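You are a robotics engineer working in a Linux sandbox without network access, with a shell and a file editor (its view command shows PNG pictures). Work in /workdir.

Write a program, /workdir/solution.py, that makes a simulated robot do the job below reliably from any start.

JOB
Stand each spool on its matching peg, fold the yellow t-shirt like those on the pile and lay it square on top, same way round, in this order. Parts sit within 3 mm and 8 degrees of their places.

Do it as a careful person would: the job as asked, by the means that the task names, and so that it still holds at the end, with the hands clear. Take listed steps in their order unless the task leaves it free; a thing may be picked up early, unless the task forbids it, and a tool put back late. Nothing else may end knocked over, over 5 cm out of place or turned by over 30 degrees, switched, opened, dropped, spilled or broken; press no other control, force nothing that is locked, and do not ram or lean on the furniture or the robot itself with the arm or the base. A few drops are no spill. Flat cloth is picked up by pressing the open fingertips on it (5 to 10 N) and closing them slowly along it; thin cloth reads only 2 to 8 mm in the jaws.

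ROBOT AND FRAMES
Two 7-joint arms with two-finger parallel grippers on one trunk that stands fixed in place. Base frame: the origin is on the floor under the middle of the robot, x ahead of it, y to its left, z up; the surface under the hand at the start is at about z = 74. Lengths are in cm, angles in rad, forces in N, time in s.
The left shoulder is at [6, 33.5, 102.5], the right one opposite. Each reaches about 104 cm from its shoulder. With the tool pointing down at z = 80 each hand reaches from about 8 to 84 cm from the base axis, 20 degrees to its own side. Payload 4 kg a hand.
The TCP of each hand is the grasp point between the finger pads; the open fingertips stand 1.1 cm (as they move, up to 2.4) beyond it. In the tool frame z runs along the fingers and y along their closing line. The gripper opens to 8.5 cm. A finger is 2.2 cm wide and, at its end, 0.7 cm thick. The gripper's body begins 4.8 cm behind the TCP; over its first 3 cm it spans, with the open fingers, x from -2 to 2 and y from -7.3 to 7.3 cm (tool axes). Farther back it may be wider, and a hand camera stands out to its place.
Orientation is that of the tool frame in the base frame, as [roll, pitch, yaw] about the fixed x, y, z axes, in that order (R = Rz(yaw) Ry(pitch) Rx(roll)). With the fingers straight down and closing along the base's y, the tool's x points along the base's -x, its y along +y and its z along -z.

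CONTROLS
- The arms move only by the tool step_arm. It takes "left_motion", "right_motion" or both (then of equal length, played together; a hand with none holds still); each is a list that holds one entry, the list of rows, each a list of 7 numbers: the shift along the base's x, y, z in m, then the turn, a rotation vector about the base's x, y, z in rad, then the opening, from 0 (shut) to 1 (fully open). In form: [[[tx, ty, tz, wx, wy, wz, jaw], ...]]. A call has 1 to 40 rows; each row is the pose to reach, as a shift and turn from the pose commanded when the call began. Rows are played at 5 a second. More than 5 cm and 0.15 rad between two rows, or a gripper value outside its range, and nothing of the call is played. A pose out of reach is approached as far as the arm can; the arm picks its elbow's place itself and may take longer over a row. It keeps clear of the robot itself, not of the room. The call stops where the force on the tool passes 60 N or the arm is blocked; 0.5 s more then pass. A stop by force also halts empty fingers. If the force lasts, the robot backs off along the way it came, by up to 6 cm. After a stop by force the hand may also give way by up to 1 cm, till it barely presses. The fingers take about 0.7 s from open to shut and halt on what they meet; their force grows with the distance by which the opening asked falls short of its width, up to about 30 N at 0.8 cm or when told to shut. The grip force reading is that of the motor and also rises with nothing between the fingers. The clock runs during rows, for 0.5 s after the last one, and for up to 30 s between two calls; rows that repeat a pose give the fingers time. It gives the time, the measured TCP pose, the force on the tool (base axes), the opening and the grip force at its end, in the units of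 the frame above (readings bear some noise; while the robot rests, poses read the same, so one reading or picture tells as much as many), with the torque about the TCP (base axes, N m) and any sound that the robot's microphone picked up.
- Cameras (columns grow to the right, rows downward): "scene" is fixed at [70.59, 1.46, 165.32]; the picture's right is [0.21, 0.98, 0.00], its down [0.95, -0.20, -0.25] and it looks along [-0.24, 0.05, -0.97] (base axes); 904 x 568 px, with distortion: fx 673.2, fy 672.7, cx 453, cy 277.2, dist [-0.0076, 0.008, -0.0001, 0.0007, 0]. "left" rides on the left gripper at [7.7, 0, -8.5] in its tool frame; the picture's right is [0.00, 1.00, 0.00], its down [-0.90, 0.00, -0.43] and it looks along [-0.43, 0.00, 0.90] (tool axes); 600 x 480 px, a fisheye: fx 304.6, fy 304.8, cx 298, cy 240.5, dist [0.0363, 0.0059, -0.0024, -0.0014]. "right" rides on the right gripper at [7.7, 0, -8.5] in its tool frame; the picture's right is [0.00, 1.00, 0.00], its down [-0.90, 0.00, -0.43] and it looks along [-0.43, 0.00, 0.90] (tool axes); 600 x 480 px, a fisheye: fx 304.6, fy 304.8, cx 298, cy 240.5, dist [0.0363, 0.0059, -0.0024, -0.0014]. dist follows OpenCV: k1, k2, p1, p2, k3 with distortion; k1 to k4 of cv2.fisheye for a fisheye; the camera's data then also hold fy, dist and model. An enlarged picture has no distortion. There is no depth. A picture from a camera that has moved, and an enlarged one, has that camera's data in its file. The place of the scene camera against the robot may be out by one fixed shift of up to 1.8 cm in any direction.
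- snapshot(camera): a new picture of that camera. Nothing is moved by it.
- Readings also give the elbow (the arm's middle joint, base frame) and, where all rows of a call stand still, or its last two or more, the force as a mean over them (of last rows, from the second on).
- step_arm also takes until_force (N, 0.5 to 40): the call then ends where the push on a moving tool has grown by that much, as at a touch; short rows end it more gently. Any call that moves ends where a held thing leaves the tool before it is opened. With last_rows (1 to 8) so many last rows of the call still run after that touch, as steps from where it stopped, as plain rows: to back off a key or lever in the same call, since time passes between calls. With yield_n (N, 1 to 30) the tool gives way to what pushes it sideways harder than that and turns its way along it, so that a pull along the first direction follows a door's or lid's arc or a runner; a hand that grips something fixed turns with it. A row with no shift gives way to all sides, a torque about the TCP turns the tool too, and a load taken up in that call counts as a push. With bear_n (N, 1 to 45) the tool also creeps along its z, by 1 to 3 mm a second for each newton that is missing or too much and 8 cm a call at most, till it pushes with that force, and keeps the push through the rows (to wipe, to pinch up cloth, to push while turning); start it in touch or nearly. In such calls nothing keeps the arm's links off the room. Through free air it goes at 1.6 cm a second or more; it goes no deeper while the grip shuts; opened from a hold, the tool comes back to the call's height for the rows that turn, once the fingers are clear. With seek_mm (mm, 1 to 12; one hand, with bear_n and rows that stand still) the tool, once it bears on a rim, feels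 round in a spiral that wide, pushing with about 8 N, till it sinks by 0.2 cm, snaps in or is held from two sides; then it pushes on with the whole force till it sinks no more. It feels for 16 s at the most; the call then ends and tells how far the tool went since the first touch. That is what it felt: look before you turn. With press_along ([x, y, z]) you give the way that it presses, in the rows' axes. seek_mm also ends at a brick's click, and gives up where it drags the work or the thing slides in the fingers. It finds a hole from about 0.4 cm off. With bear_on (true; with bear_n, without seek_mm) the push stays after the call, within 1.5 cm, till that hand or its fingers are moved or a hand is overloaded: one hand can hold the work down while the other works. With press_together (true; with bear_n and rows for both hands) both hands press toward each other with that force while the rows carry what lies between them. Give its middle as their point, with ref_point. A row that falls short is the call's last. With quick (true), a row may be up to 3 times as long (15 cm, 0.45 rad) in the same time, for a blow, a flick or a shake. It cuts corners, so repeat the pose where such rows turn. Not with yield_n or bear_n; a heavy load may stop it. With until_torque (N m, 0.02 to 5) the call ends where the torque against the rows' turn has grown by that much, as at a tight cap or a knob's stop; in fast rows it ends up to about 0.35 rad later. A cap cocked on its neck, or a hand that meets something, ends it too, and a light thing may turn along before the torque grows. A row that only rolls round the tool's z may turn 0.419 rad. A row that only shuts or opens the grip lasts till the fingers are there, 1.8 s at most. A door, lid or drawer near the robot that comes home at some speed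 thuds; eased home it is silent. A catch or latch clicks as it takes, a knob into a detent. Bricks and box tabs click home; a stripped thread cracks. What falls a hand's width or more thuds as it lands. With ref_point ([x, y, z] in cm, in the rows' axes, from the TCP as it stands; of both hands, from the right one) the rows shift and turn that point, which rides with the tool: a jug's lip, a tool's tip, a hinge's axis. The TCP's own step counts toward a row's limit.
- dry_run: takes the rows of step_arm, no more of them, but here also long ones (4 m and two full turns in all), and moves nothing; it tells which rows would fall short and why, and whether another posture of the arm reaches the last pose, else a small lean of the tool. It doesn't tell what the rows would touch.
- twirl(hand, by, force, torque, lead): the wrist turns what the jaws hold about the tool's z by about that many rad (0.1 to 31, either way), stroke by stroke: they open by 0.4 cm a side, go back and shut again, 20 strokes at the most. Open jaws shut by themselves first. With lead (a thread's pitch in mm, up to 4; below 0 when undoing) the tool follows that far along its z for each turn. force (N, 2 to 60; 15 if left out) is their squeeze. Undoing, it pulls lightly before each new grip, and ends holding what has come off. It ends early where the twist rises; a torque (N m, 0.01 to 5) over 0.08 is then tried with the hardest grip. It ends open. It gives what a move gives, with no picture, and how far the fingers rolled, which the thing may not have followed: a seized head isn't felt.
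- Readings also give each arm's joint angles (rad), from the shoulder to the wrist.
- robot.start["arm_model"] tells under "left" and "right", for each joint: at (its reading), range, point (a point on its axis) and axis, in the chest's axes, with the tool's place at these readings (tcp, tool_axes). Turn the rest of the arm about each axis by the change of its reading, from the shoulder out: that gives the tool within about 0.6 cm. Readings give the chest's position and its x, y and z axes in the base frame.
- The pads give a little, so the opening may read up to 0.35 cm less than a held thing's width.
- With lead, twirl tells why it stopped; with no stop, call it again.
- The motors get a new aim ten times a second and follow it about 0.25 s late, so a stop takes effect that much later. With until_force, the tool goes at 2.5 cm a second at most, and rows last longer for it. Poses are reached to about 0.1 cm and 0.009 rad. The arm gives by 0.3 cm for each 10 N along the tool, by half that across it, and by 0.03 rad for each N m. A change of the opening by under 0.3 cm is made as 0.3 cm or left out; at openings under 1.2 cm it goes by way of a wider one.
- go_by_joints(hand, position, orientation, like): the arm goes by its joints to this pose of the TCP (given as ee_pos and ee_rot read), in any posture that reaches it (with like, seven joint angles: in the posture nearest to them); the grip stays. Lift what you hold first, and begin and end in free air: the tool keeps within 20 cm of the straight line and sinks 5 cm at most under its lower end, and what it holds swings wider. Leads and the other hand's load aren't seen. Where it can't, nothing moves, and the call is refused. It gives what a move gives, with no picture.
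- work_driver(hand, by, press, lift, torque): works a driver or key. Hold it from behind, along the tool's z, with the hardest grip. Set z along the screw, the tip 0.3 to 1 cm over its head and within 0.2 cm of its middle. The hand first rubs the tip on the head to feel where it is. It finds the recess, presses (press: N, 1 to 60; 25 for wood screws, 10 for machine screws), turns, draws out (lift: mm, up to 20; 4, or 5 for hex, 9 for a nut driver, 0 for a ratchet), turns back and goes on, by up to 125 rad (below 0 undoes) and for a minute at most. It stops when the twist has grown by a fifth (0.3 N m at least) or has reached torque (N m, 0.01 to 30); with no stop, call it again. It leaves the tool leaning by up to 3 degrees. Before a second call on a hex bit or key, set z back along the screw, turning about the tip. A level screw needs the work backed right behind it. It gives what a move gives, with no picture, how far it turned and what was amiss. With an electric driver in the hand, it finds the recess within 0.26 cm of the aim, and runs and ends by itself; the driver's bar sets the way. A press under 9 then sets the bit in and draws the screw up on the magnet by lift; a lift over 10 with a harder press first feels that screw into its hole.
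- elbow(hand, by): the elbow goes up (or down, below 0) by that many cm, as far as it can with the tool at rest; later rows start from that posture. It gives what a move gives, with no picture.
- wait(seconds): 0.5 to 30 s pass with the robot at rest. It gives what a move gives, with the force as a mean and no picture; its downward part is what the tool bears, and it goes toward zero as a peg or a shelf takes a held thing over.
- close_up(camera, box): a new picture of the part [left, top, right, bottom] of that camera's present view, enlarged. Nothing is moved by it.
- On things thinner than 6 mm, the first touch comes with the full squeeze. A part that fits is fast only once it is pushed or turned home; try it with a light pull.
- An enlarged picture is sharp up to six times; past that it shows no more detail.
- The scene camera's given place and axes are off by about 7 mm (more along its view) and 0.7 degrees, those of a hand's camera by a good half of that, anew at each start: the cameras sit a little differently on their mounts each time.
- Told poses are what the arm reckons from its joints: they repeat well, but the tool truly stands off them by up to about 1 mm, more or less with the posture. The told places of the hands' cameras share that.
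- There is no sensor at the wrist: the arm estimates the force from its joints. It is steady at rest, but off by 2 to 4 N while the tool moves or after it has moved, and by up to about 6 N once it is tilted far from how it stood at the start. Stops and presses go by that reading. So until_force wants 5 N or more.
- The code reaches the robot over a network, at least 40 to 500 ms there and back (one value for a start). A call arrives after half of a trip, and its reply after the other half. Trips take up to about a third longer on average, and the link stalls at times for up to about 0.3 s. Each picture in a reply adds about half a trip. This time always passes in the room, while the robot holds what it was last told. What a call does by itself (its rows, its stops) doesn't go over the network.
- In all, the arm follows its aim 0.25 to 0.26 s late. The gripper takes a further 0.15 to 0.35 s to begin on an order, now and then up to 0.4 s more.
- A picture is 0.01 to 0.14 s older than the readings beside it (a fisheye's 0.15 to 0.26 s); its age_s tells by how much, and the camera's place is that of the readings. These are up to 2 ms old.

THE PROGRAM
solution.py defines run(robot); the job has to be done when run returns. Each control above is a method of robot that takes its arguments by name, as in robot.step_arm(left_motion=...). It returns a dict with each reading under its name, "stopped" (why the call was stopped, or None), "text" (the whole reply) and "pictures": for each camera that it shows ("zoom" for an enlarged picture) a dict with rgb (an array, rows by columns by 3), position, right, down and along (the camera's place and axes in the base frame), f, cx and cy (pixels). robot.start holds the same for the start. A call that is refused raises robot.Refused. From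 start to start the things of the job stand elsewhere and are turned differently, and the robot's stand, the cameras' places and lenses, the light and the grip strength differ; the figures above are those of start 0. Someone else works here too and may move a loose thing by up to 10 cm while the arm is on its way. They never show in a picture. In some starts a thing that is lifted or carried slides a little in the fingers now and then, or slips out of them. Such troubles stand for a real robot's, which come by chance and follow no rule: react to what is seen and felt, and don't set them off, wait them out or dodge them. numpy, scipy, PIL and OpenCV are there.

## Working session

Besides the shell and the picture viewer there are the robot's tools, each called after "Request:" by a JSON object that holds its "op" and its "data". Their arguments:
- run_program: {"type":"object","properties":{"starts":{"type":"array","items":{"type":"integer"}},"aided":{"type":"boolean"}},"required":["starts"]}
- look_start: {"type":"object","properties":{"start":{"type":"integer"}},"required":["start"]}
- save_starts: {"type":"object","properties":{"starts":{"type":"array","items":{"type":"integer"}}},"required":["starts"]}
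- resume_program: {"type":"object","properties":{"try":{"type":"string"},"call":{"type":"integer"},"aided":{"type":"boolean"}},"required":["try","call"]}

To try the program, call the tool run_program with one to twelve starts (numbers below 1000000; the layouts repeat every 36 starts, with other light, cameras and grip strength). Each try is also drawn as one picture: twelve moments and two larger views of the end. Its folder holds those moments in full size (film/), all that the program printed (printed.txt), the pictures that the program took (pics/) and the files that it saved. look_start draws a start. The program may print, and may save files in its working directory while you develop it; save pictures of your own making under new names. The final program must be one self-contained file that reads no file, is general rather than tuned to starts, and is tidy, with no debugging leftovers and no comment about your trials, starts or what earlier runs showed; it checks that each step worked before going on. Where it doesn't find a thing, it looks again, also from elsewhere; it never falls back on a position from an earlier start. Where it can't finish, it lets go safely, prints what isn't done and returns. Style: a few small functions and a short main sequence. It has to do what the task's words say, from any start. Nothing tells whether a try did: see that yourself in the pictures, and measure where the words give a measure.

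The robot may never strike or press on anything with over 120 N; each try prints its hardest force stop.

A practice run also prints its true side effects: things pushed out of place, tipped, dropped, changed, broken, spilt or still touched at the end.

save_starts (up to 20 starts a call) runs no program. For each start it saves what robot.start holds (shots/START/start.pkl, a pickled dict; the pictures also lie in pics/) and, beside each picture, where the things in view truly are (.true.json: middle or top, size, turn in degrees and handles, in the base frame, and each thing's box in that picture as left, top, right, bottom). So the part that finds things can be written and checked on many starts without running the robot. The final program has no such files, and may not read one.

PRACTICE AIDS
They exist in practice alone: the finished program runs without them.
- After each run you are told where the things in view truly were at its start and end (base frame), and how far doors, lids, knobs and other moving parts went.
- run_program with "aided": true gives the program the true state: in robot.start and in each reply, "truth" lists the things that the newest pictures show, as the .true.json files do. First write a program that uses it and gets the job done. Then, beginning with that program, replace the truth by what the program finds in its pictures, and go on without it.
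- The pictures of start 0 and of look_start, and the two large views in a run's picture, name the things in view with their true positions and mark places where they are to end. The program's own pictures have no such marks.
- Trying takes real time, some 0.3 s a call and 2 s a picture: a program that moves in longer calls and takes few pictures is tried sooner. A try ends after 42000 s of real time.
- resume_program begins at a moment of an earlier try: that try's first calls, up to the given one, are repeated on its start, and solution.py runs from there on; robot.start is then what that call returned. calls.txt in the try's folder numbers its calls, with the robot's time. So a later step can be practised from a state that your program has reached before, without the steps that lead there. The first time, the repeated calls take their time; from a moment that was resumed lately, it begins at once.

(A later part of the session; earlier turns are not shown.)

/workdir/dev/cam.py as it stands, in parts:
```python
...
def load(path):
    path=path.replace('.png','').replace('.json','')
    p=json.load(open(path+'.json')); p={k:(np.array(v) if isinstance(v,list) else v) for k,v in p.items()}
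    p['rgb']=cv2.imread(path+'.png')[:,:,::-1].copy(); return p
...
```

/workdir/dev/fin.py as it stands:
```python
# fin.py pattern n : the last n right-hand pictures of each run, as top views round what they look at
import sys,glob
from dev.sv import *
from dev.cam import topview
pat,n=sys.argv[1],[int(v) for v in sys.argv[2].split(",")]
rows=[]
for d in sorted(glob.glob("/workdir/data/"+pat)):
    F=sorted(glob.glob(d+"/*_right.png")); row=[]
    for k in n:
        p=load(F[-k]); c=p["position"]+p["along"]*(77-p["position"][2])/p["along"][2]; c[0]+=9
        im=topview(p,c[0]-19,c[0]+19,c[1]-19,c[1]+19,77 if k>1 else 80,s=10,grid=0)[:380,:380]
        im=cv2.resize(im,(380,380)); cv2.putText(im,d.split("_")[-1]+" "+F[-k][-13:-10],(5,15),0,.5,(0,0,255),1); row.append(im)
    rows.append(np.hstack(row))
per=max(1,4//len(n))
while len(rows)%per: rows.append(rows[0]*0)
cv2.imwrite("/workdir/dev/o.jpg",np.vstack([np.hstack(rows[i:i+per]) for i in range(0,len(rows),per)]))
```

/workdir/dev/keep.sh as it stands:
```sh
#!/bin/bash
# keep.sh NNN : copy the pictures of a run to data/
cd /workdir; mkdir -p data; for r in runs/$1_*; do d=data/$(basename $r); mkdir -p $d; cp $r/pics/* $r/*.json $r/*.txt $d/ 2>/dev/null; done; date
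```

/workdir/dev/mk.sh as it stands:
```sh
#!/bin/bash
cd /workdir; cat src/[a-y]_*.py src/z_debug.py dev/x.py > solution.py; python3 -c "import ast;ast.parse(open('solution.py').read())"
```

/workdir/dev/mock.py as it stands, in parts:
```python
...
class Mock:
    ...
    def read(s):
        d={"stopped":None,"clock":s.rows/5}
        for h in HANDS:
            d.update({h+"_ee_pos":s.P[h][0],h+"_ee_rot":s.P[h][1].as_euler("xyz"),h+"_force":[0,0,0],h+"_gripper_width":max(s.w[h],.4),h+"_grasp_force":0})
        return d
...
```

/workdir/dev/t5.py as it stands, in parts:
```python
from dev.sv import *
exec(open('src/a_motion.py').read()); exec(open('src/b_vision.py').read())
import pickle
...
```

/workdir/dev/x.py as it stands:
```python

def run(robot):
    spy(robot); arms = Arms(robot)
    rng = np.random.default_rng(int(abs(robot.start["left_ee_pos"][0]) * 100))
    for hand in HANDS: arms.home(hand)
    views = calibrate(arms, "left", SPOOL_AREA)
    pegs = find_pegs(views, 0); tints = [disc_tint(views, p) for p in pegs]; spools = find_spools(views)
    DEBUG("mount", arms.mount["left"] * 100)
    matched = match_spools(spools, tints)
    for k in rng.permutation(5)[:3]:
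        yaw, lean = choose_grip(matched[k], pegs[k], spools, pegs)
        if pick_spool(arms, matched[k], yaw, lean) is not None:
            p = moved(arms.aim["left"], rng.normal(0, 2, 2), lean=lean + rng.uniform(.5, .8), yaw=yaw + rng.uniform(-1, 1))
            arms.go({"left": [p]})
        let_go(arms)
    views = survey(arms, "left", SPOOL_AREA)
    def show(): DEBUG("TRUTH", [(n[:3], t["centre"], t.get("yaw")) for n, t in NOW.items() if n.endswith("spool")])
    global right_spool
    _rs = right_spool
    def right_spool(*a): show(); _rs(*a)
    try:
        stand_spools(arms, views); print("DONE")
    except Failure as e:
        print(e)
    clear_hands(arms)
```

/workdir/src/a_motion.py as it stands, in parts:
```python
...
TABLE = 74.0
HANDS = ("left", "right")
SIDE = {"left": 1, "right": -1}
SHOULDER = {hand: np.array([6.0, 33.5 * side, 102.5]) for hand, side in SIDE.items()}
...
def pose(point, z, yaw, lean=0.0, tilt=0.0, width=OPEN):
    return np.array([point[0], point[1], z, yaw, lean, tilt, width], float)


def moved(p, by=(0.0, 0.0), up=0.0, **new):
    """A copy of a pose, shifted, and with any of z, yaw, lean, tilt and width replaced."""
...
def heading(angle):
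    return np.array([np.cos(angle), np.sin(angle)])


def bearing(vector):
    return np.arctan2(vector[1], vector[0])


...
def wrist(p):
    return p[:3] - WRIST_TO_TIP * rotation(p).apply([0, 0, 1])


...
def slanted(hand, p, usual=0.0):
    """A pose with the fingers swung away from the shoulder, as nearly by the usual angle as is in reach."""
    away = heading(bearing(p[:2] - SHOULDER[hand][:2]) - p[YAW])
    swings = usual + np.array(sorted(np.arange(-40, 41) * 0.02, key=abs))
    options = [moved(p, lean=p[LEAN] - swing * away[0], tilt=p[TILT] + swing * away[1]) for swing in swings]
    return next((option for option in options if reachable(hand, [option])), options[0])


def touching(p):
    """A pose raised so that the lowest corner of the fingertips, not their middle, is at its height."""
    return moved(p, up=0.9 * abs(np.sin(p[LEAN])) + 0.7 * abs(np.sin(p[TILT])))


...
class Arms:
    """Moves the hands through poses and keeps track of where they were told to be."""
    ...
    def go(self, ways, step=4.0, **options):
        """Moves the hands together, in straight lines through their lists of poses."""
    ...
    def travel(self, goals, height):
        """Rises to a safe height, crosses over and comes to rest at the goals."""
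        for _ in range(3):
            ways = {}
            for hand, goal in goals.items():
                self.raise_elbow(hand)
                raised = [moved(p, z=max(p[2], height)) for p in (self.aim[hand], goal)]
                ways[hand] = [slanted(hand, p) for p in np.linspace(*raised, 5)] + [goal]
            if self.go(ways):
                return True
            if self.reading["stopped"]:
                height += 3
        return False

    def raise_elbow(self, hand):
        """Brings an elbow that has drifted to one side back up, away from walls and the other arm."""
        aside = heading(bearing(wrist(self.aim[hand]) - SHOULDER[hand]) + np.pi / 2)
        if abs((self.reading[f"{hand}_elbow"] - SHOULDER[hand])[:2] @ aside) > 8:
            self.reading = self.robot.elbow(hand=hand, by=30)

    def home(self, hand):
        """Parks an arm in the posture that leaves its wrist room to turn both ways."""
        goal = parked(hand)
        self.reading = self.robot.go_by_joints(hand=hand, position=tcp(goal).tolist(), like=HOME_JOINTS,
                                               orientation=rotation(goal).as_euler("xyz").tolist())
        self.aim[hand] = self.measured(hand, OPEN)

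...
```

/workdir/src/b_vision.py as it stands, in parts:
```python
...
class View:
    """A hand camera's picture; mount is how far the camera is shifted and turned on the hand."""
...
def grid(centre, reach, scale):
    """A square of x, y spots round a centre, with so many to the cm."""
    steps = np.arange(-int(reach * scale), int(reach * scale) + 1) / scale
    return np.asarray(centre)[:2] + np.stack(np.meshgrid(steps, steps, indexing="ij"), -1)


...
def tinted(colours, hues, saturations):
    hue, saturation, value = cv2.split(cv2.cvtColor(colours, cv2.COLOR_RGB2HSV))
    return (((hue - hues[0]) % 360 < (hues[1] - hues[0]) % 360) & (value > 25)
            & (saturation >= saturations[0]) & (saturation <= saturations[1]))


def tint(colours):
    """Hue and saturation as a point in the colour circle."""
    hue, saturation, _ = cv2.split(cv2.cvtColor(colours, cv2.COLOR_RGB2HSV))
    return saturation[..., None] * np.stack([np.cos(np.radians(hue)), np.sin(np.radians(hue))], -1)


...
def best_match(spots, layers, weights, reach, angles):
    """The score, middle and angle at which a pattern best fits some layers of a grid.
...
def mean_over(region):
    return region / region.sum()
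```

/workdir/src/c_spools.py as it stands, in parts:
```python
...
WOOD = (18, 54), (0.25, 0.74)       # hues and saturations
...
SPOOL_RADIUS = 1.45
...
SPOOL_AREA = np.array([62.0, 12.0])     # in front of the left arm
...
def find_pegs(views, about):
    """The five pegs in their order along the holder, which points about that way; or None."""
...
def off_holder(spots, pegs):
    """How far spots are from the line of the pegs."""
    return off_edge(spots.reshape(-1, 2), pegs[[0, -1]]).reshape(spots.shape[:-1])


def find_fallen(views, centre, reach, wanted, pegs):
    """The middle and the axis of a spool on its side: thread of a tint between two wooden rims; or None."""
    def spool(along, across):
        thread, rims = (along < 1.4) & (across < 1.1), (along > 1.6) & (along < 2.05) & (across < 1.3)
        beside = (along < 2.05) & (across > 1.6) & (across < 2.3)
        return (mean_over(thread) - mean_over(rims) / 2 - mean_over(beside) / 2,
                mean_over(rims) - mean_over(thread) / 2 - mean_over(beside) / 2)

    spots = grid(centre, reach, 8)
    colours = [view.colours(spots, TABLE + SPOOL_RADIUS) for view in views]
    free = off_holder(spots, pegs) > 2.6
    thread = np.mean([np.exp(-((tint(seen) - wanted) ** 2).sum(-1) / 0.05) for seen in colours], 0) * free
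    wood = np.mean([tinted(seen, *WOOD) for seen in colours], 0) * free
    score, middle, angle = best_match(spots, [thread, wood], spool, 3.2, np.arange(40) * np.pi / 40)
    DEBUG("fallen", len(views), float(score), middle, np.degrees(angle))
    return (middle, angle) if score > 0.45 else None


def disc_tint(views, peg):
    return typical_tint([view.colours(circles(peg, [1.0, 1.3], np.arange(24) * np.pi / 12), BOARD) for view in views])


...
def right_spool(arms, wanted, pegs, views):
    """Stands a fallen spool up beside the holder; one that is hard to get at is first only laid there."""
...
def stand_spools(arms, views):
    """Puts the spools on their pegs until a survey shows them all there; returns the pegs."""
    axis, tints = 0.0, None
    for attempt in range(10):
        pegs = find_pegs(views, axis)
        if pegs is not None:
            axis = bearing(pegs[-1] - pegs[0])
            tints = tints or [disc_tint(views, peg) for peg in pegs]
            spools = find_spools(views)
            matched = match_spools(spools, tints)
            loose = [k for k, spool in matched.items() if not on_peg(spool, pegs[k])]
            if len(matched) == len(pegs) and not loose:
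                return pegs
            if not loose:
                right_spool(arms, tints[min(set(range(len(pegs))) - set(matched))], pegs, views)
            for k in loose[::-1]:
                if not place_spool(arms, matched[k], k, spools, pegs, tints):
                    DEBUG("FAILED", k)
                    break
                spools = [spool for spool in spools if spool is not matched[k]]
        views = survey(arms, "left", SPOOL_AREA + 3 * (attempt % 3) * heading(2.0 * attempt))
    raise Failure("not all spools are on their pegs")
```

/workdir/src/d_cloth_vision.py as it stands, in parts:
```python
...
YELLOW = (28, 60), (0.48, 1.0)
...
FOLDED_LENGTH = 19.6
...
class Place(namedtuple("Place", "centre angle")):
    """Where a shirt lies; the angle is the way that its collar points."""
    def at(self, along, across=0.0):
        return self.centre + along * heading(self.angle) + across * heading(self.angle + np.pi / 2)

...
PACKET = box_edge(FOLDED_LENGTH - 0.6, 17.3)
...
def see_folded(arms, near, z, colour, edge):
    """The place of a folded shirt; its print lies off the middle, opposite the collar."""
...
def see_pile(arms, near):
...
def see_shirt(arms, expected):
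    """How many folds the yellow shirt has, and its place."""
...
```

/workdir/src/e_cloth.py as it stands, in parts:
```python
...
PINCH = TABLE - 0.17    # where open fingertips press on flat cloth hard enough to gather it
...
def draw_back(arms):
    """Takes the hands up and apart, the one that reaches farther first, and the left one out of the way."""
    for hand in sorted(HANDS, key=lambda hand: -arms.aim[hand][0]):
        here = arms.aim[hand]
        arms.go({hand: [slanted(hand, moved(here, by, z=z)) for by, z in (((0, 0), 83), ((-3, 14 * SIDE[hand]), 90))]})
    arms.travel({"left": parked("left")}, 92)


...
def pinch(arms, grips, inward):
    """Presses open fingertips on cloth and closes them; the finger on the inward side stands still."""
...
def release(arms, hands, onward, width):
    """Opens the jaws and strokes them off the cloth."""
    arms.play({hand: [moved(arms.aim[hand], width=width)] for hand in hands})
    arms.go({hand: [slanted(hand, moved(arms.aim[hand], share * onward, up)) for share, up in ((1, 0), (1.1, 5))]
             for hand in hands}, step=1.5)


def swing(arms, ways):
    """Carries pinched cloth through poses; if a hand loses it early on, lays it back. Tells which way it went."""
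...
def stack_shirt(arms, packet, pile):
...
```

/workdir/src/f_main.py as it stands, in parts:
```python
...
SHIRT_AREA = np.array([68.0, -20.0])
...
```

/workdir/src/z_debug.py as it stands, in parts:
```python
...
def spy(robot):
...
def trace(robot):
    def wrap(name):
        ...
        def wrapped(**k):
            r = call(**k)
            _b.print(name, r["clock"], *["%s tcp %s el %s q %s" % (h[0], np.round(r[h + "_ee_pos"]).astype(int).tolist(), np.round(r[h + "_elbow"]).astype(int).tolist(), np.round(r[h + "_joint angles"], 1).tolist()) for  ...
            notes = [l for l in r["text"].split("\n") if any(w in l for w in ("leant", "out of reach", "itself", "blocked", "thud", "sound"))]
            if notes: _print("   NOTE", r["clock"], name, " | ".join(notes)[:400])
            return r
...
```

View /workdir/dev/o.jpg

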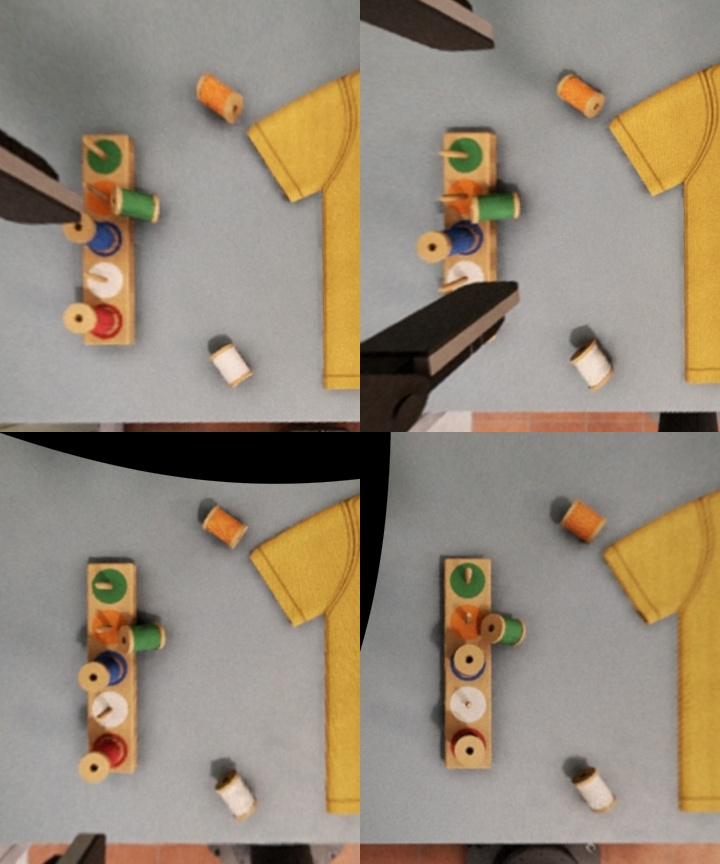

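```bash
cd /workdir; cat > dev/t14.py <<'E'
from dev.sv import *
for f in sorted(glob.glob("/workdir/src/[a-y]_*.py")): exec(open(f).read())
def DEBUG(*a): pass
import re,ast,sys
def ff(views, centre, reach, wanted, pegs, B, T):
    def spool(along, across):
        thread, rims = (along < 1.4) & (across < 1.1), (along > 1.6) & (along < 2.05) & (across < 1.3)
        beside = (along < 2.05) & (across > 1.6) & (across < 2.3)
        around = (along < 3.2) & (across < 2.3) & ((along>2.5)|(across>1.6)) if B else beside
        return (mean_over(thread) - mean_over(rims) / 2 - mean_over(around if T else beside) / 2,
                mean_over(rims) - mean_over(thread) / 2 - mean_over(around) * (B or .5))
    spots = grid(centre, reach, 8)
    colours = [view.colours(spots, TABLE + SPOOL_RADIUS) for view in views]
    free = off_holder(spots, pegs) > 2.6
    thread = np.mean([np.exp(-((tint(seen) - wanted) ** 2).sum(-1) / 0.05) for seen in colours], 0) * free
    wood = np.mean([tinted(seen, *WOOD) for seen in colours], 0) * free
    return best_match(spots, [thread, wood], spool, 4, np.arange(20) * np.pi / 20)
for d,sets in (("031_start11",[(98,100,102,105),(116,118,120,123)]),):
    F=sorted(glob.glob(f"data/{d}/*_left.png"))
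for d in ("031_start11","031_start3","031_start22","031_start30","030_start131"):
    F=sorted(glob.glob(f"data/{d}/*_left.png"))[1:]
    log=open(f"data/{d}/log.txt").read()
    m=re.search(r"mount (\[.*\])",log); mount=np.array(ast.literal_eval(m.group(1)))/100 if m else np.zeros(6)
    V=[View(load(f),mount) for f in F]
    pegs=find_pegs(V[:4],0); tints=[disc_tint(V[:4],p) for p in pegs]
    hi=[i for i,v in enumerate(V) if v.place[2]>104]
    idx=hi[4:8] if d!="030_start131" else hi[-4:]
    t=re.search(r"TRUTH (.*)",log); print(d,idx,t and t.group(1))
    for B,T in ((0,0),(1,1),(1.5,1)):
        print(B,T,[ (lambda r:(round(float(r[0]),2),np.round(r[1]).astype(int).tolist()))(ff([V[i] for i in idx],SPOOL_AREA,36,tints[k],pegs,B,T)) for k in range(5)])
E
time dev/py dev/t14.py
```

```text
031_start11 [7, 8, 9, 10] [('red', [54.9, 24.5, 77.6], -106.0), ('whi', [49.8, 10.4, 75.4], 125.0), ('blu', [63.9, 24.5, 77.6], 172.0), ('ora', [79.8, 11.6, 75.4], -35.0), ('gre', [67.5, 20.7, 76.4], 67.0)]
0 0 [(0.82, [80, 12]), (1.01, [49, 10]), (0.74, [80, 12]), (1.44, [80, 12]), (1.03, [67, 20])]
1 1 [(0.74, [80, 12]), (0.97, [50, 10]), (0.66, [80, 12]), (1.36, [80, 12]), (1.04, [67, 20])]
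1.5 1 [(0.68, [80, 12]), (0.93, [50, 10]), (0.6, [80, 12]), (1.29, [80, 12]), (1.0, [67, 20])]
031_start3 [7, 8, 9, 10] [('red', [45.9, 7.3, 75.4], 64.0), ('whi', [66.6, 11.5, 75.4], -55.0), ('blu', [49.4, 31.2, 75.4], 171.0), ('ora', [68.7, 29.5, 77.6], -1.0), ('gre', [73.3, 29.5, 77.6], -27.0)]
0 0 [(1.18, [46, 8]), (1.22, [67, 11]), (1.02, [50, 32]), (0.75, [66, 11]), (0.79, [66, 11])]
1 1 [(0.94, [46, 8]), (1.21, [67, 11]), (0.88, [50, 32]), (0.72, [66, 11]), (0.77, [67, 11])]
1.5 1 [(0.79, [46, 8]), (1.19, [67, 11]), (0.77, [50, 31]), (0.7, [66, 11]), (0.75, [67, 11])]
031_start22 [7, 8, 9, 10] [('red', [55.0, 29.4, 77.6], -69.0), ('whi', [57.7, 24.5, 75.4], 171.0), ('blu', [64.2, 29.4, 77.6], 96.0), ('ora', [68.8, 29.5, 77.6], -128.0), ('gre', [54.2, 21.5, 75.4], -129.0)]
0 0 [(0.66, [46, -6]), (1.01, [58, 25]), (0.67, [46, -6]), (0.89, [51, 18]), (1.36, [53, 21])]
1 1 [(0.47, [53, 21]), (0.99, [58, 25]), (0.48, [58, 25]), (0.75, [51, 18]), (1.22, [53, 21])]
1.5 1 [(0.4, [58, 25]), (0.92, [58, 25]), (0.41, [58, 25]), (0.65, [51, 18]), (1.12, [53, 21])]
031_start30 [7, 8, 9, 10] [('red', [76.7, 7.9, 75.4], 89.0), ('whi', [59.5, 19.5, 77.6], -40.0), ('blu', [64.8, 2.8, 75.4], 82.0), ('ora', [68.7, 19.6, 77.6], -28.0), ('gre', [65.4, 14.1, 75.4], -34.0)]
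0 0 [(1.44, [77, 8]), (0.8, [46, -12]), (1.42, [65, 3]), (0.69, [77, 8]), (1.51, [66, 14])]
1 1 [(1.38, [77, 8]), (0.69, [68, 0]), (1.42, [65, 3]), (0.63, [77, 8]), (1.48, [66, 14])]
1.5 1 [(1.34, [77, 8]), (0.61, [63, 11]), (1.41, [65, 3]), (0.6, [77, 8]), (1.45, [66, 14])]
030_start131 [17, 18, 19, 20] None
0 0 [(0.4, [58, 15]), (0.56, [73, -7]), (0.91, [63, 24]), (0.38, [58, 15]), (0.38, [58, 19])]
1 1 [(0.35, [65, 16]), (0.57, [76, 19]), (0.88, [63, 24]), (0.31, [65, 16]), (0.35, [65, 16])]
1.5 1 [(0.33, [65, 16]), (0.54, [76, 19]), (0.85, [63, 24]), (0.29, [65, 16]), (0.33, [65, 16])]
real	1m5.762s
user	1m4.017s
sys	0m2.714s
```

```bash
cd /workdir; cat > dev/e.py <<'E'
from dev.sub import sub
sub('c_spools.py','''        beside = (along < 2.05) & (across > 1.6) & (across < 2.3)
        return (mean_over(thread) - mean_over(rims) / 2 - mean_over(beside) / 2,
                mean_over(rims) - mean_over(thread) / 2 - mean_over(beside) / 2)
''','''        around = (along < 3.2) & (across < 2.3) & ((along > 2.5) | (across > 1.6))
        return (mean_over(thread) - mean_over(rims) / 2 - mean_over(around) / 2,
                mean_over(rims) - mean_over(thread) / 2 - mean_over(around))
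''')
sub('c_spools.py','spool, 3.2, np.arange(40)','spool, 4, np.arange(40)')
sub('c_spools.py','if score > 0.45 else None','if score > 0.55 else None')
sub('c_spools.py','''                right_spool(arms, tints[min(set(range(len(pegs))) - set(matched))], pegs, views)
''','''                missing = [wanted for k, wanted in enumerate(tints) if k not in matched]
                right_spool(arms, missing[attempt % len(missing)], pegs, views)
''')
sub('a_motion.py','''                self.raise_elbow(hand)
''','''                self.mend_posture(hand)
''')
sub('a_motion.py','''    def raise_elbow(self, hand):
        """Brings an elbow that has drifted to one side back up, away from walls and the other arm."""
        aside = heading(bearing(wrist(self.aim[hand]) - SHOULDER[hand]) + np.pi / 2)
        if abs((self.reading[f"{hand}_elbow"] - SHOULDER[hand])[:2] @ aside) > 8:
            self.reading = self.robot.elbow(hand=hand, by=30)
''','''    def mend_posture(self, hand):
        """Rights a wrist that has flipped over, or an elbow that has drifted toward a wall or the other arm."""
        aside = heading(bearing(wrist(self.aim[hand]) - SHOULDER[hand]) + np.pi / 2)
        if abs(self.reading[f"{hand}_joint angles"][4]) > 2.1:
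            self.go({hand: [slanted(hand, moved(self.aim[hand], z=98))]})
            self.home(hand)
        elif abs((self.reading[f"{hand}_elbow"] - SHOULDER[hand])[:2] @ aside) > 11:
            self.reading = self.robot.elbow(hand=hand, by=30)
''')
sub('z_debug.py','''            if notes:''','''            if notes and name != "elbow":''')
E
dev/py dev/e.py; for r in data/031_*; do echo $r; sed -E 's/.*l tcp.*q \[([^]]*)\] r tcp.*/\1/' $r/trace.txt | awk -F', ' '{if ($5>m) m=$5; if($5<n) n=$5} END{print n,m}'; sed -E 's/.*l tcp [^e]*el \[([^]]*)\].*r tcp.*/\1/' $r/trace.txt | awk -F', ' '{if ($2>m) m=$2} END{print "elbow y max",m}'; done; cat runs/030_start117/calls.txt | sed -n 85,135p; grep "SPOOLS DONE" data/030_*/log.txt
```

```text
data/031_start11
-1.4 0.5
elbow y max 48
data/031_start22
-0.4 3.0
elbow y max 54
data/031_start3
-0.4 2.4
elbow y max 58
data/031_start30
-1.3 0.5
elbow y max 56
85 158.0 s snapshot
86 161.6 s step_arm
87 161.8 s snapshot
88 167.3 s step_arm
89 170.0 s step_arm
90 170.2 s snapshot
91 172.3 s step_arm
92 172.4 s snapshot
93 176.6 s step_arm
94 178.3 s step_arm
95 181.5 s step_arm
96 184.7 s step_arm
97 186.2 s step_arm
98 188.5 s step_arm
99 190.2 s step_arm
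100 193.7 s step_arm
101 196.5 s step_arm
102 196.7 s snapshot
103 202.8 s step_arm
104 204.4 s step_arm
105 207.6 s step_arm
106 211.2 s step_arm
107 212.6 s step_arm
108 214.9 s step_arm
109 217.3 s step_arm
110 220.8 s step_arm
111 224.3 s step_arm
112 224.5 s snapshot
113 229.4 s step_arm
114 231.1 s step_arm
115 238.9 s step_arm
116 241.8 s step_arm
117 246.1 s step_arm
118 250.4 s step_arm
119 250.6 s snapshot
120 256.5 s step_arm
121 258.2 s step_arm
122 261.4 s step_arm
123 267.5 s step_arm
124 268.8 s step_arm
125 271.2 s step_arm
126 272.9 s step_arm
127 277.2 s step_arm
128 281.5 s step_arm
129 281.6 s snapshot
130 283.8 s step_arm
131 283.9 s snapshot
132 288.6 s step_arm
133 288.7 s snapshot
134 290.8 s step_arm
135 290.9 s snapshot
data/030_start108/log.txt:SPOOLS DONE 172.6 [-25.38, 11.49, -53.84, 0.68, -0.71, 0.08] [-15.07, -6.92, 0.83, 0.89, -0.46, 0.53]
data/030_start117/log.txt:SPOOLS DONE 161.6 [-33.36, 39.59, 42.52, 0.89, -0.62, 0.07] [8.94, -23.01, 21.5, 0.01, -0.08, 0.14]
data/030_start120/log.txt:SPOOLS DONE 153.0 [7.24, -41.08, 25.09, 0.12, -0.13, -0.1] [14.95, -21.42, 70.41, -0.26, -0.19, 0.49]
data/030_start133/log.txt:SPOOLS DONE 159.9 [56.26, 22.82, 59.42, -0.51, -0.63, 0.51] [-6.89, 56.17, -26.93, 0.25, 0.05, 0.14]
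data/030_start141/log.txt:SPOOLS DONE 346.3 [28.52, 10.94, 35.59, 0.91, -0.71, 0.65] [-9.45, -35.81, -12.26, 0.66, 0.16, -0.15]
```

```bash
cd /workdir; dev/py dev/fin.py '030_*' 2,1; grep -E "^(shirt|folded|   T|FINAL)" data/030_start117/log.txt | cut -c1-200
```

```text
shirt 0 [66.89, -9.97] 0.16 [0.71, 9.49, 13.89, 14.68] extent [-19.86, -23.26] [19.49, 23.34]
shirt 0 [66.91, -9.93] 0.11 [0.73, 9.6, 13.89, 14.72] extent [-19.84, -23.26] [19.4, 23.34]
shirt 1 [67.02, -9.81] -0.93 [7.4, 1.03, 9.61, 11.14] extent [-20.04, -22.56] [19.36, 8.93]
shirt 2 [66.8, -10.2] 0.11 [11.37, 7.95, 1.07, 10.82] extent [-19.77, -8.61] [19.43, 8.61]
shirt 2 [66.87, -4.75] -181.09 [11.3, 7.96, 1.04, 10.77] extent [-19.9, -8.72] [19.27, 8.62]
shirt 3 [58.75, -3.71] 1.3 [12.41, 11.72, 8.81, 1.49] extent [-9.64, -8.82] [10.31, 9.36]
folded [58.6, -3.79] 1.89 misfit 1.97 print [-2.37, -0.44] extent [-9.36, -8.56] [9.99, 9.11]
folded [57.47, -45.11] -6.67 misfit 1.24 print [-3.4, 0.0] extent [-9.29, -8.48] [9.55, 8.41]
folded [57.33, -45.04] -6.3 misfit 1.29 print [-3.2, -0.15] extent [-9.29, -8.47] [9.38, 8.54]
folded [57.34, -45.01] -6.17 misfit 1.28 print [-3.2, -0.12] extent [-9.25, -8.49] [9.44, 8.5]
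folded [85.11, -47.84] -5.05 misfit 1.97 print [-2.52, -0.73] extent [-9.33, -8.51] [9.89, 8.93]
folded [58.01, -44.79] -11.2 misfit 2.64 print [-3.2, -1.5] extent [-9.37, -8.68] [9.53, 8.79]
FINAL [0.65, 0.29] -5.04
```

View /workdir/dev/o.jpg

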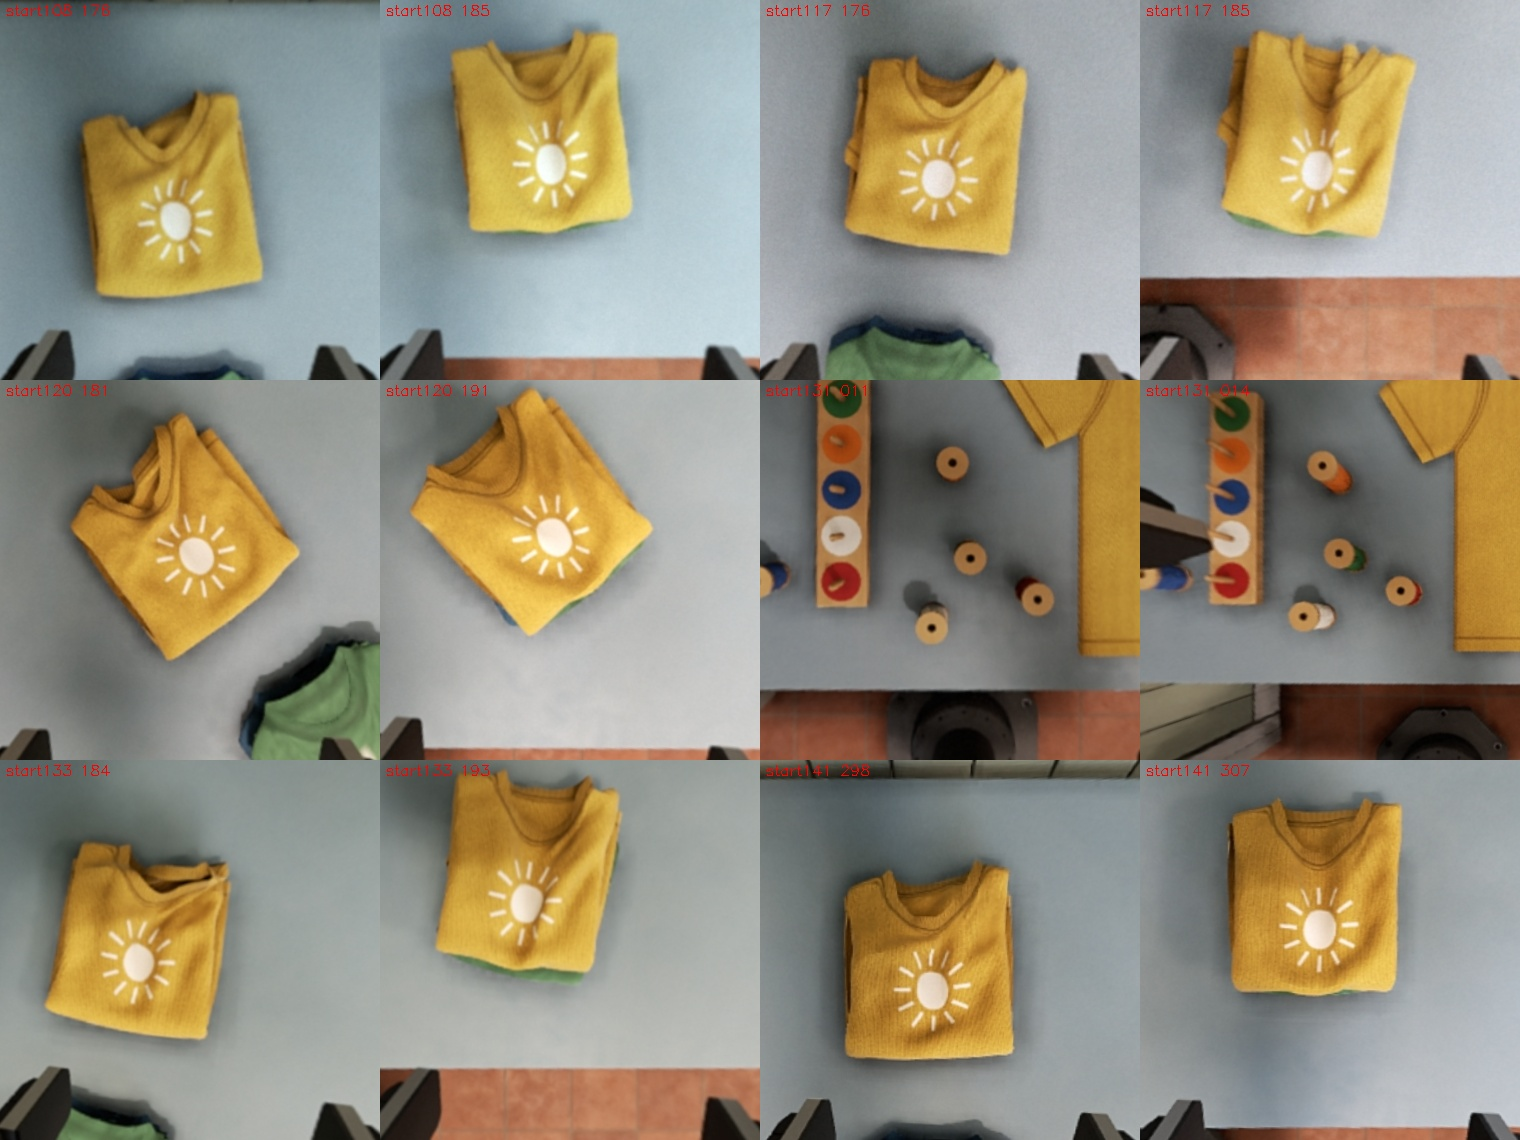

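```bash
cd /workdir; for r in data/031_*; do echo $r; sed -E 's/ r tcp.*//' $r/trace.txt | awk '{l=$0; match(l,/el \[[^]]*\]/); s=substr(l,RSTART+4,RLENGTH-5); split(s,a,", "); if (a[2]>42) print l}'; done; sed -E 's/ r tcp.*//' data/031_start3/trace.txt | awk '$2>176 && $2<215'
```

```text
data/031_start11
step_arm 78.4 l tcp [67, 14, 83] el [39, 48, 124] q [-0.4, 1.0, -0.6, 1.6, -0.9, 0.5, 2.1]
step_arm 79.6 l tcp [67, 14, 83] el [39, 48, 124] q [-0.4, 1.0, -0.6, 1.6, -0.9, 0.5, 2.1]
step_arm 80.3 l tcp [67, 14, 83] el [39, 48, 124] q [-0.4, 1.0, -0.6, 1.6, -0.9, 0.5, 2.1]
data/031_start22
step_arm 61.6 l tcp [59, 22, 84] el [31, 54, 129] q [-0.7, 0.9, -0.8, 2.1, 0.5, -0.1, 0.5]
step_arm 62.9 l tcp [59, 22, 84] el [31, 54, 129] q [-0.7, 0.9, -0.8, 2.1, 0.5, -0.1, 0.5]
step_arm 63.8 l tcp [59, 22, 84] el [31, 54, 129] q [-0.7, 0.9, -0.8, 2.1, 0.5, -0.1, 0.5]
data/031_start3
step_arm 52.6 l tcp [49, 9, 84] el [35, 50, 128] q [-0.5, 0.9, -0.9, 2.2, 1.0, -0.1, 0.2]
step_arm 54.0 l tcp [49, 9, 84] el [35, 50, 128] q [-0.5, 0.9, -0.9, 2.2, 1.0, -0.1, 0.2]
step_arm 55.0 l tcp [49, 9, 84] el [35, 50, 128] q [-0.5, 0.9, -0.9, 2.2, 1.0, -0.1, 0.2]
step_arm 73.1 l tcp [59, 13, 83] el [35, 58, 120] q [-0.7, 1.2, -0.9, 1.9, 2.3, -0.2, -0.9]
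step_arm 74.7 l tcp [59, 13, 83] el [35, 58, 120] q [-0.7, 1.2, -0.9, 1.9, 2.3, -0.2, -0.9]
step_arm 75.7 l tcp [59, 13, 83] el [35, 58, 120] q [-0.7, 1.2, -0.9, 1.9, 2.3, -0.2, -0.9]
data/031_start30
step_arm 48.3 l tcp [72, 13, 83] el [40, 56, 112] q [-0.6, 1.4, -1.1, 1.5, 0.4, 0.4, 1.1]
step_arm 49.5 l tcp [72, 13, 83] el [40, 56, 112] q [-0.6, 1.4, -1.1, 1.5, 0.4, 0.4, 1.1]
step_arm 50.2 l tcp [72, 13, 83] el [40, 56, 112] q [-0.6, 1.4, -1.1, 1.5, 0.4, 0.4, 1.1]
step_arm 177.1 l tcp [58, 18, 102] el [28, 26, 138] q [0.3, 0.6, 0.1, 1.1, -0.0, 1.4, -1.5]
step_arm 184.9 l tcp [42, 7, 86] el [20, 22, 141] q [0.7, 0.4, -0.1, 2.0, 0.5, 0.5, -1.2]
step_arm 188.5 l tcp [46, 7, 82] el [36, 23, 130] q [0.3, 0.9, -0.4, 1.4, 0.2, 1.2, -0.4]
step_arm 191.3 l tcp [46, 7, 77] el [38, 23, 128] q [0.3, 0.9, -0.4, 1.4, 0.3, 1.1, -0.4]
step_arm 193.4 l tcp [46, 7, 77] el [38, 23, 128] q [0.3, 0.9, -0.4, 1.4, 0.3, 1.1, -0.4]
step_arm 198.3 l tcp [66, 19, 78] el [30, 1, 115] q [0.9, 1.3, 0.8, 2.1, -0.2, -1.0, -0.8]
step_arm 199.9 l tcp [66, 19, 77] el [31, 0, 113] q [0.9, 1.3, 0.7, 2.1, -0.2, -1.0, -0.8]
step_arm 201.5 l tcp [66, 19, 76] el [31, 1, 113] q [0.9, 1.3, 0.7, 2.1, -0.2, -1.0, -0.8]
step_arm 203.1 l tcp [66, 19, 83] el [29, 2, 120] q [1.0, 1.1, 0.8, 2.2, -0.1, -0.9, -0.8]
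elbow 205.5 l tcp [66, 19, 83] el [35, 15, 126] q [0.6, 1.0, 0.2, 2.2, -0.4, -1.1, -0.2]
step_arm 210.3 l tcp [51, 12, 102] el [32, 37, 135] q [-0.1, 0.7, -1.1, 1.3, 0.6, 1.5, 0.6]
elbow 213.0 l tcp [51, 12, 102] el [26, 31, 139] q [0.1, 0.5, -0.5, 1.3, 0.2, 1.4, 0.9]
```

```bash
cd /workdir; cat > dev/x_fold.py <<'E'

def fold_collar(arms, shirt, deeper):
    crease = Place(shirt.at(19.1), shirt.angle + np.pi)
    onward = heading(crease.angle)
    def holds(hand, along, across, z, tilt=0.0, width=0.0, off=0.0):
        side = SIDE[hand]
        return pose(crease.at(along, side * across + off), z, crease.angle + 1.5 * np.pi * side, -0.35, tilt * side, width)
    grips = {hand: touching(holds(hand, 2.8, 7.0, PINCH - deeper, 0.08, 6)) for hand in HANDS}
    ways = {hand: [slanted(hand, holds(hand, w[0], 7.25, TABLE + w[1], off=w[2] if len(w) > 2 else 0)) for w in WAY] for hand in HANDS}
    way = swing(arms, ways) if pinch(arms, grips, onward) else -1
    release(arms, HANDS, 6 * way * onward, 2.5)
    draw_back(arms)
    return Place(crease.at(FOLDED_LENGTH / 2), crease.angle) if way > 0 else shirt

def run(robot):
    spy(robot); arms = Arms(robot)
    arms.mount["right"] = np.array([8.94, -23.01, 21.5, 0.01, -0.08, 0.14]) / 100
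    _, shirt = see_shirt(arms, Place(np.array([66.9, -4.75]), -np.pi))
    shirt = fold_collar(arms, shirt, 0)
    _, shirt = see_shirt(arms, shirt)
    see_folded(arms, shirt.centre, TABLE + 2, YELLOW, PACKET)
E
cat > dev/fx.sh <<'E'
#!/bin/bash
cd /workdir; cp dev/x_fold.py dev/x.py; echo "$1" >> dev/x.py; dev/mk.sh
E
chmod +x dev/fx.sh; dev/fx.sh 'WAY=[(1.9,2),(-6,3),(-13.6,4),(-12.5,6),(-9,7.2),(-4,7.5),(0,7.5),(4,7),(8,5.8),(11,4.3),(13.3,2.8)]'
```

```text
(no output)
```

Request:
{"op": "resume_program", "data": {"try": "030_start117", "call": 119, "aided": true}}

```text
start 117: the program ran to its end; ended at 290 s after 15 calls; force stops 0; side effects: none; picture: runs/032_start117/film.png
truly, at the start (base frame, cm): red spool middle [60.2, 20.0, 76.0], turned -47.0 degrees; white spool middle [67.5, 16.1, 76.0], turned -125.0 degrees; blue spool middle [52.6, 21.6, 76.0], turned -113.0 degrees; orange spool middle [70.3, 21.6, 76.0], turned 89.0 degrees; green spool middle [48.2, 15.5, 76.0], turned 17.0 degrees; yellow t-shirt middle [67.5, -10.0, 74.2], its own corners (two of the hem, then the upper outer ends) [[47.0, -25.0, 74.2], [47.0, 5.1, 74.3], [77.6, 13.1, 74.3], [77.6, -33.0, 74.3]], the middle of its top edge [85.5, -10.0, 74.2], 100% lying open; spool holder middle [64.0, 29.5, 76.3], turned 0.0 degrees
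truly, at the end (base frame, cm): red spool middle [54.7, 29.5, 77.6], turned -35.0 degrees; white spool middle [59.4, 29.6, 77.6], turned -108.0 degrees; blue spool middle [64.0, 29.6, 77.6], turned -99.0 degrees; orange spool middle [68.6, 29.6, 77.6], turned 73.0 degrees; green spool middle [73.2, 29.6, 77.6], turned 38.0 degrees; yellow t-shirt middle [58.1, -4.3, 75.2], its own corners (two of the hem, then the upper outer ends) [[67.7, -0.5, 75.6], [67.9, -7.4, 75.8], [58.8, 0.5, 76.1], [60.3, -8.3, 75.3]], the middle of its top edge [66.5, -4.7, 74.6], 28% lying open; spool holder middle [64.0, 29.6, 76.3], turned 0.0 degrees
```

```bash
cd /workdir; dev/keep.sh 032; cut -c1-220 data/032_*/log.txt; ls runs | tail -2
```

```text
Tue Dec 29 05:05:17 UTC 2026
shirt 2 [66.83, -4.75] -180.67 [11.26, 8.01, 1.09, 10.81] extent [-19.99, -8.68] [19.27, 8.68]
   T c [0.5, 0.2, 0.6] top 76.1 neck [18.3, 0.5, 0.2] corners [-19.2, -3.0, 1.8] [-19.2, 3.3, 1.8] [9.4, -5.2, 1.1] [10.6, 4.3, 1.6]
pinch [0.43, 0.48] [4.4, 6.1] [-0.35, -0.35]
shirt 3 [58.95, -4.22] 0.12 [12.05, 11.68, 8.82, 0.69] extent [-9.24, -8.83] [9.37, 8.8]
   T c [-0.9, -0.1, 1.2] top 77.7 neck [7.5, -0.5, 0.6] corners [8.8, 3.7, 1.6] [8.9, -3.2, 1.8] [-0.1, 4.7, 2.1] [1.3, -4.1, 1.3]
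folded [58.66, -4.31] -0.17 misfit 0.99 print [-3.94, -0.06] extent [-8.91, -8.54] [9.12, 8.5]
   T c [-0.6, 0.0, 1.2] top 77.7 neck [7.8, -0.4, 0.6] corners [9.0, 3.8, 1.6] [9.2, -3.1, 1.8] [0.1, 4.8, 2.1] [1.6, -4.0, 1.3]
031_start30
032_start117
```

```bash
cd /workdir; dev/py dev/fin.py '032_*' 2,1
```

```text
(no output)
```

View /workdir/dev/o.jpg

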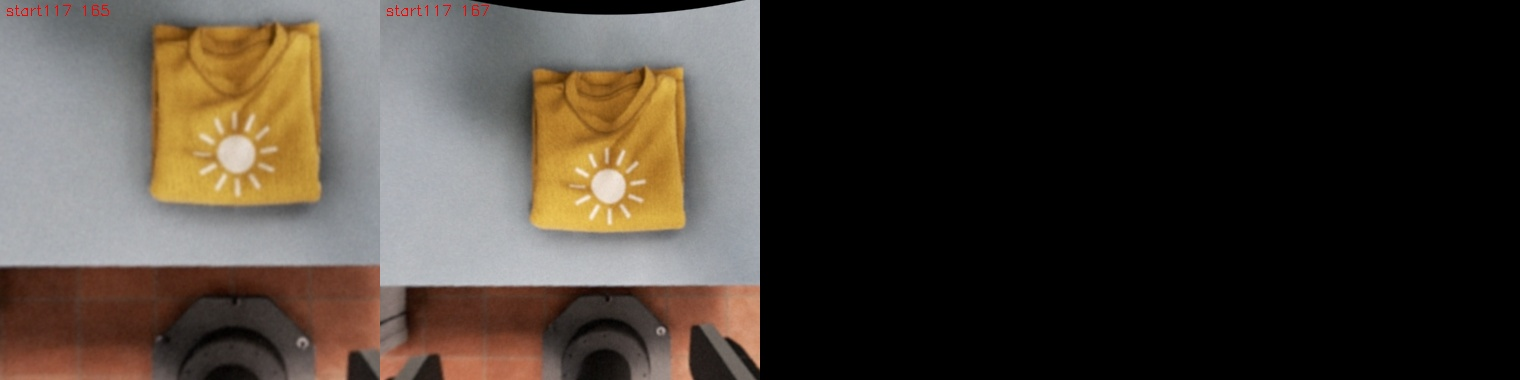

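```bash
cd /workdir; ls runs/032_start117 runs/032_start117/film; python3 -c "
from PIL import Image
im=Image.open('runs/032_start117/film.png'); print(im.size)"
```

```text
runs/032_start117:
calls.txt
film
film.png
log.txt
pics
printed.txt
solution.py
things.json
trace.txt

runs/032_start117/film:
00_0s.png
01_22s.png
02_44s.png
03_67s.png
04_84s.png
05_102s.png
06_123s.png
07_146s.png
08_177s.png
09_208s.png
10_253s.png
11_290s.png
(1280, 1000)
```

View /workdir/runs/032_start117/film.png

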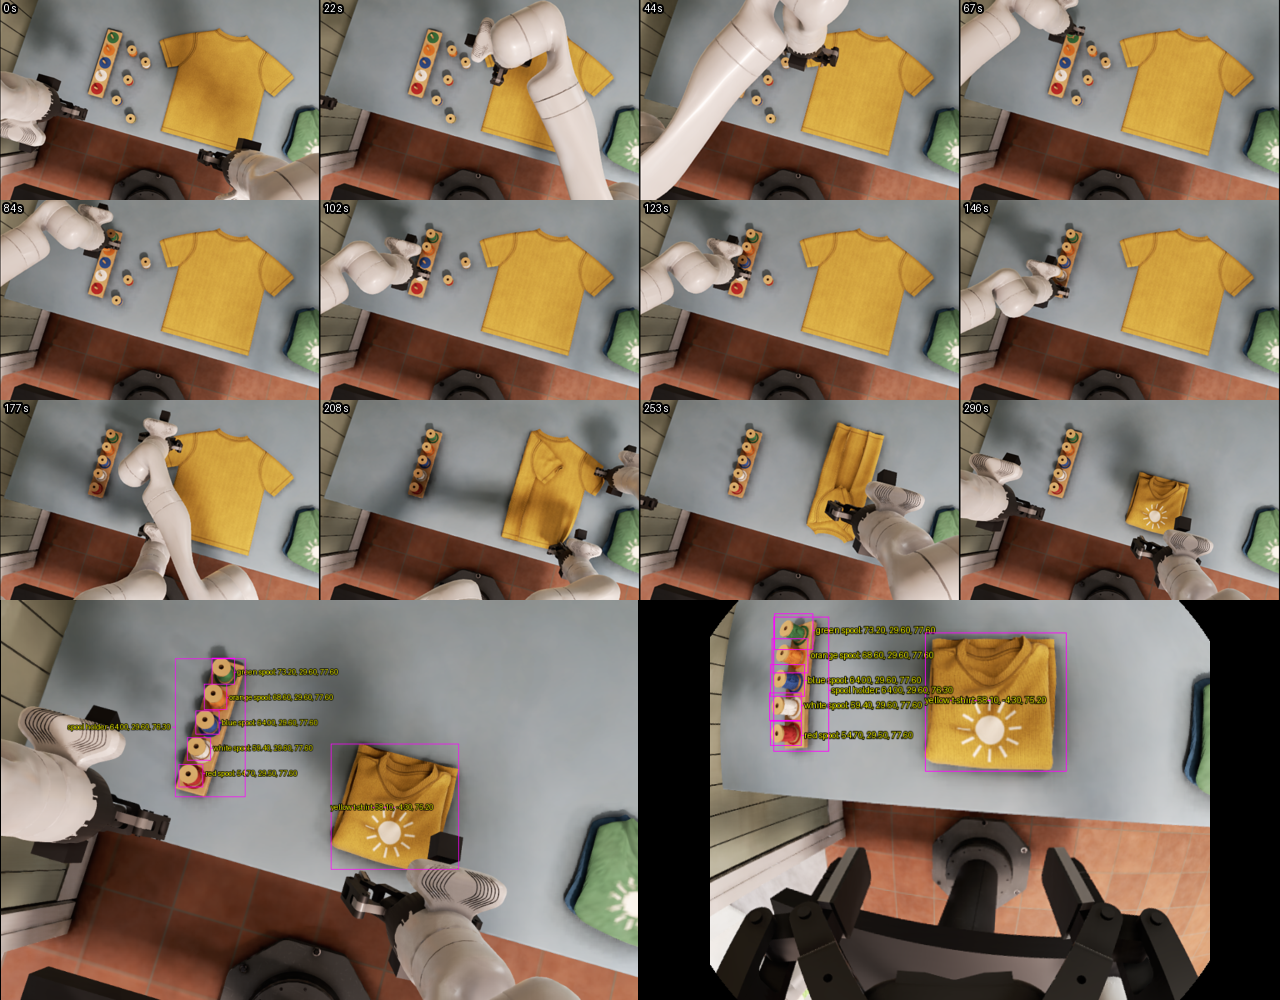

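```bash
cd /workdir; python3 - <<'E'
s=open('dev/x_fold.py').read()
s=s.replace("w[0], 7.25,","w[0], SPREAD,").replace("    see_folded(arms, shirt.centre, TABLE + 2, YELLOW, PACKET)\n","    packet = see_folded(arms, shirt.centre, TABLE + 2, YELLOW, PACKET)\n    if STACK: stack_shirt(arms, packet, see_pile(arms, SHIRT_AREA - (4, 36)))\nSTACK=False; SPREAD=7.25\n")
open('dev/x_fold.py','w').write(s)
E
dev/fx.sh 'STACK=True; SPREAD=7.45; WAY=[(1.9,2),(-6,3),(-13.6,4),(-12.5,6),(-9,7.2),(-4,7.5),(0,7.5),(4,7.2),(8,6.2),(11.5,4.6),(14.3,2.8)]'
```

```text
(no output)
```

Request:
{"op": "resume_program", "data": {"try": "030_start117", "call": 119, "aided": true}}

```text
start 117: the program crashed; ended at 340 s after 36 calls; force stops 0; side effects: none; picture: runs/033_start117/film.png
truly, at the start (base frame, cm): red spool middle [60.2, 20.0, 76.0], turned -47.0 degrees; white spool middle [67.5, 16.1, 76.0], turned -125.0 degrees; blue spool middle [52.6, 21.6, 76.0], turned -113.0 degrees; orange spool middle [70.3, 21.6, 76.0], turned 89.0 degrees; green spool middle [48.2, 15.5, 76.0], turned 17.0 degrees; yellow t-shirt middle [67.5, -10.0, 74.2], its own corners (two of the hem, then the upper outer ends) [[47.0, -25.0, 74.2], [47.0, 5.1, 74.3], [77.6, 13.1, 74.3], [77.6, -33.0, 74.3]], the middle of its top edge [85.5, -10.0, 74.2], 100% lying open; spool holder middle [64.0, 29.5, 76.3], turned 0.0 degrees
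truly, at the end (base frame, cm): red spool middle [54.7, 29.5, 77.6], turned -35.0 degrees; white spool middle [59.4, 29.6, 77.6], turned -108.0 degrees; blue spool middle [64.0, 29.6, 77.6], turned -99.0 degrees; orange spool middle [68.6, 29.6, 77.6], turned 73.0 degrees; green spool middle [73.2, 29.6, 77.6], turned 38.0 degrees; yellow t-shirt middle [57.9, -45.0, 79.3], its own corners (two of the hem, then the upper outer ends) [[68.6, -41.5, 79.4], [68.3, -49.3, 79.4], [60.1, -40.9, 80.2], [60.1, -49.3, 79.4]], the middle of its top edge [65.5, -47.0, 78.6], 28% lying open; folded green t-shirt middle [57.7, -45.1, 77.0], turned -97.0 degrees; folded blue t-shirt middle [58.2, -44.7, 75.0], turned -100.0 degrees; spool holder middle [64.0, 29.6, 76.3], turned 0.0 degrees
Traceback (most recent call last):
  File "solution.py", line 1126, in run
    if STACK: stack_shirt(arms, packet, see_pile(arms, SHIRT_AREA - (4, 36)))
              ~~~~~~~~~~~^^^^^^^^^^^^^^^^^^^^^^^^^^^^^^^^^^^^^^^^^^^^^^^^^^^^
  File "solution.py", line 1007, in stack_shirt
    raise Failure("the shirt isn't square on the pile")
<run_path>.Failure: the shirt isn't square on the pile
```

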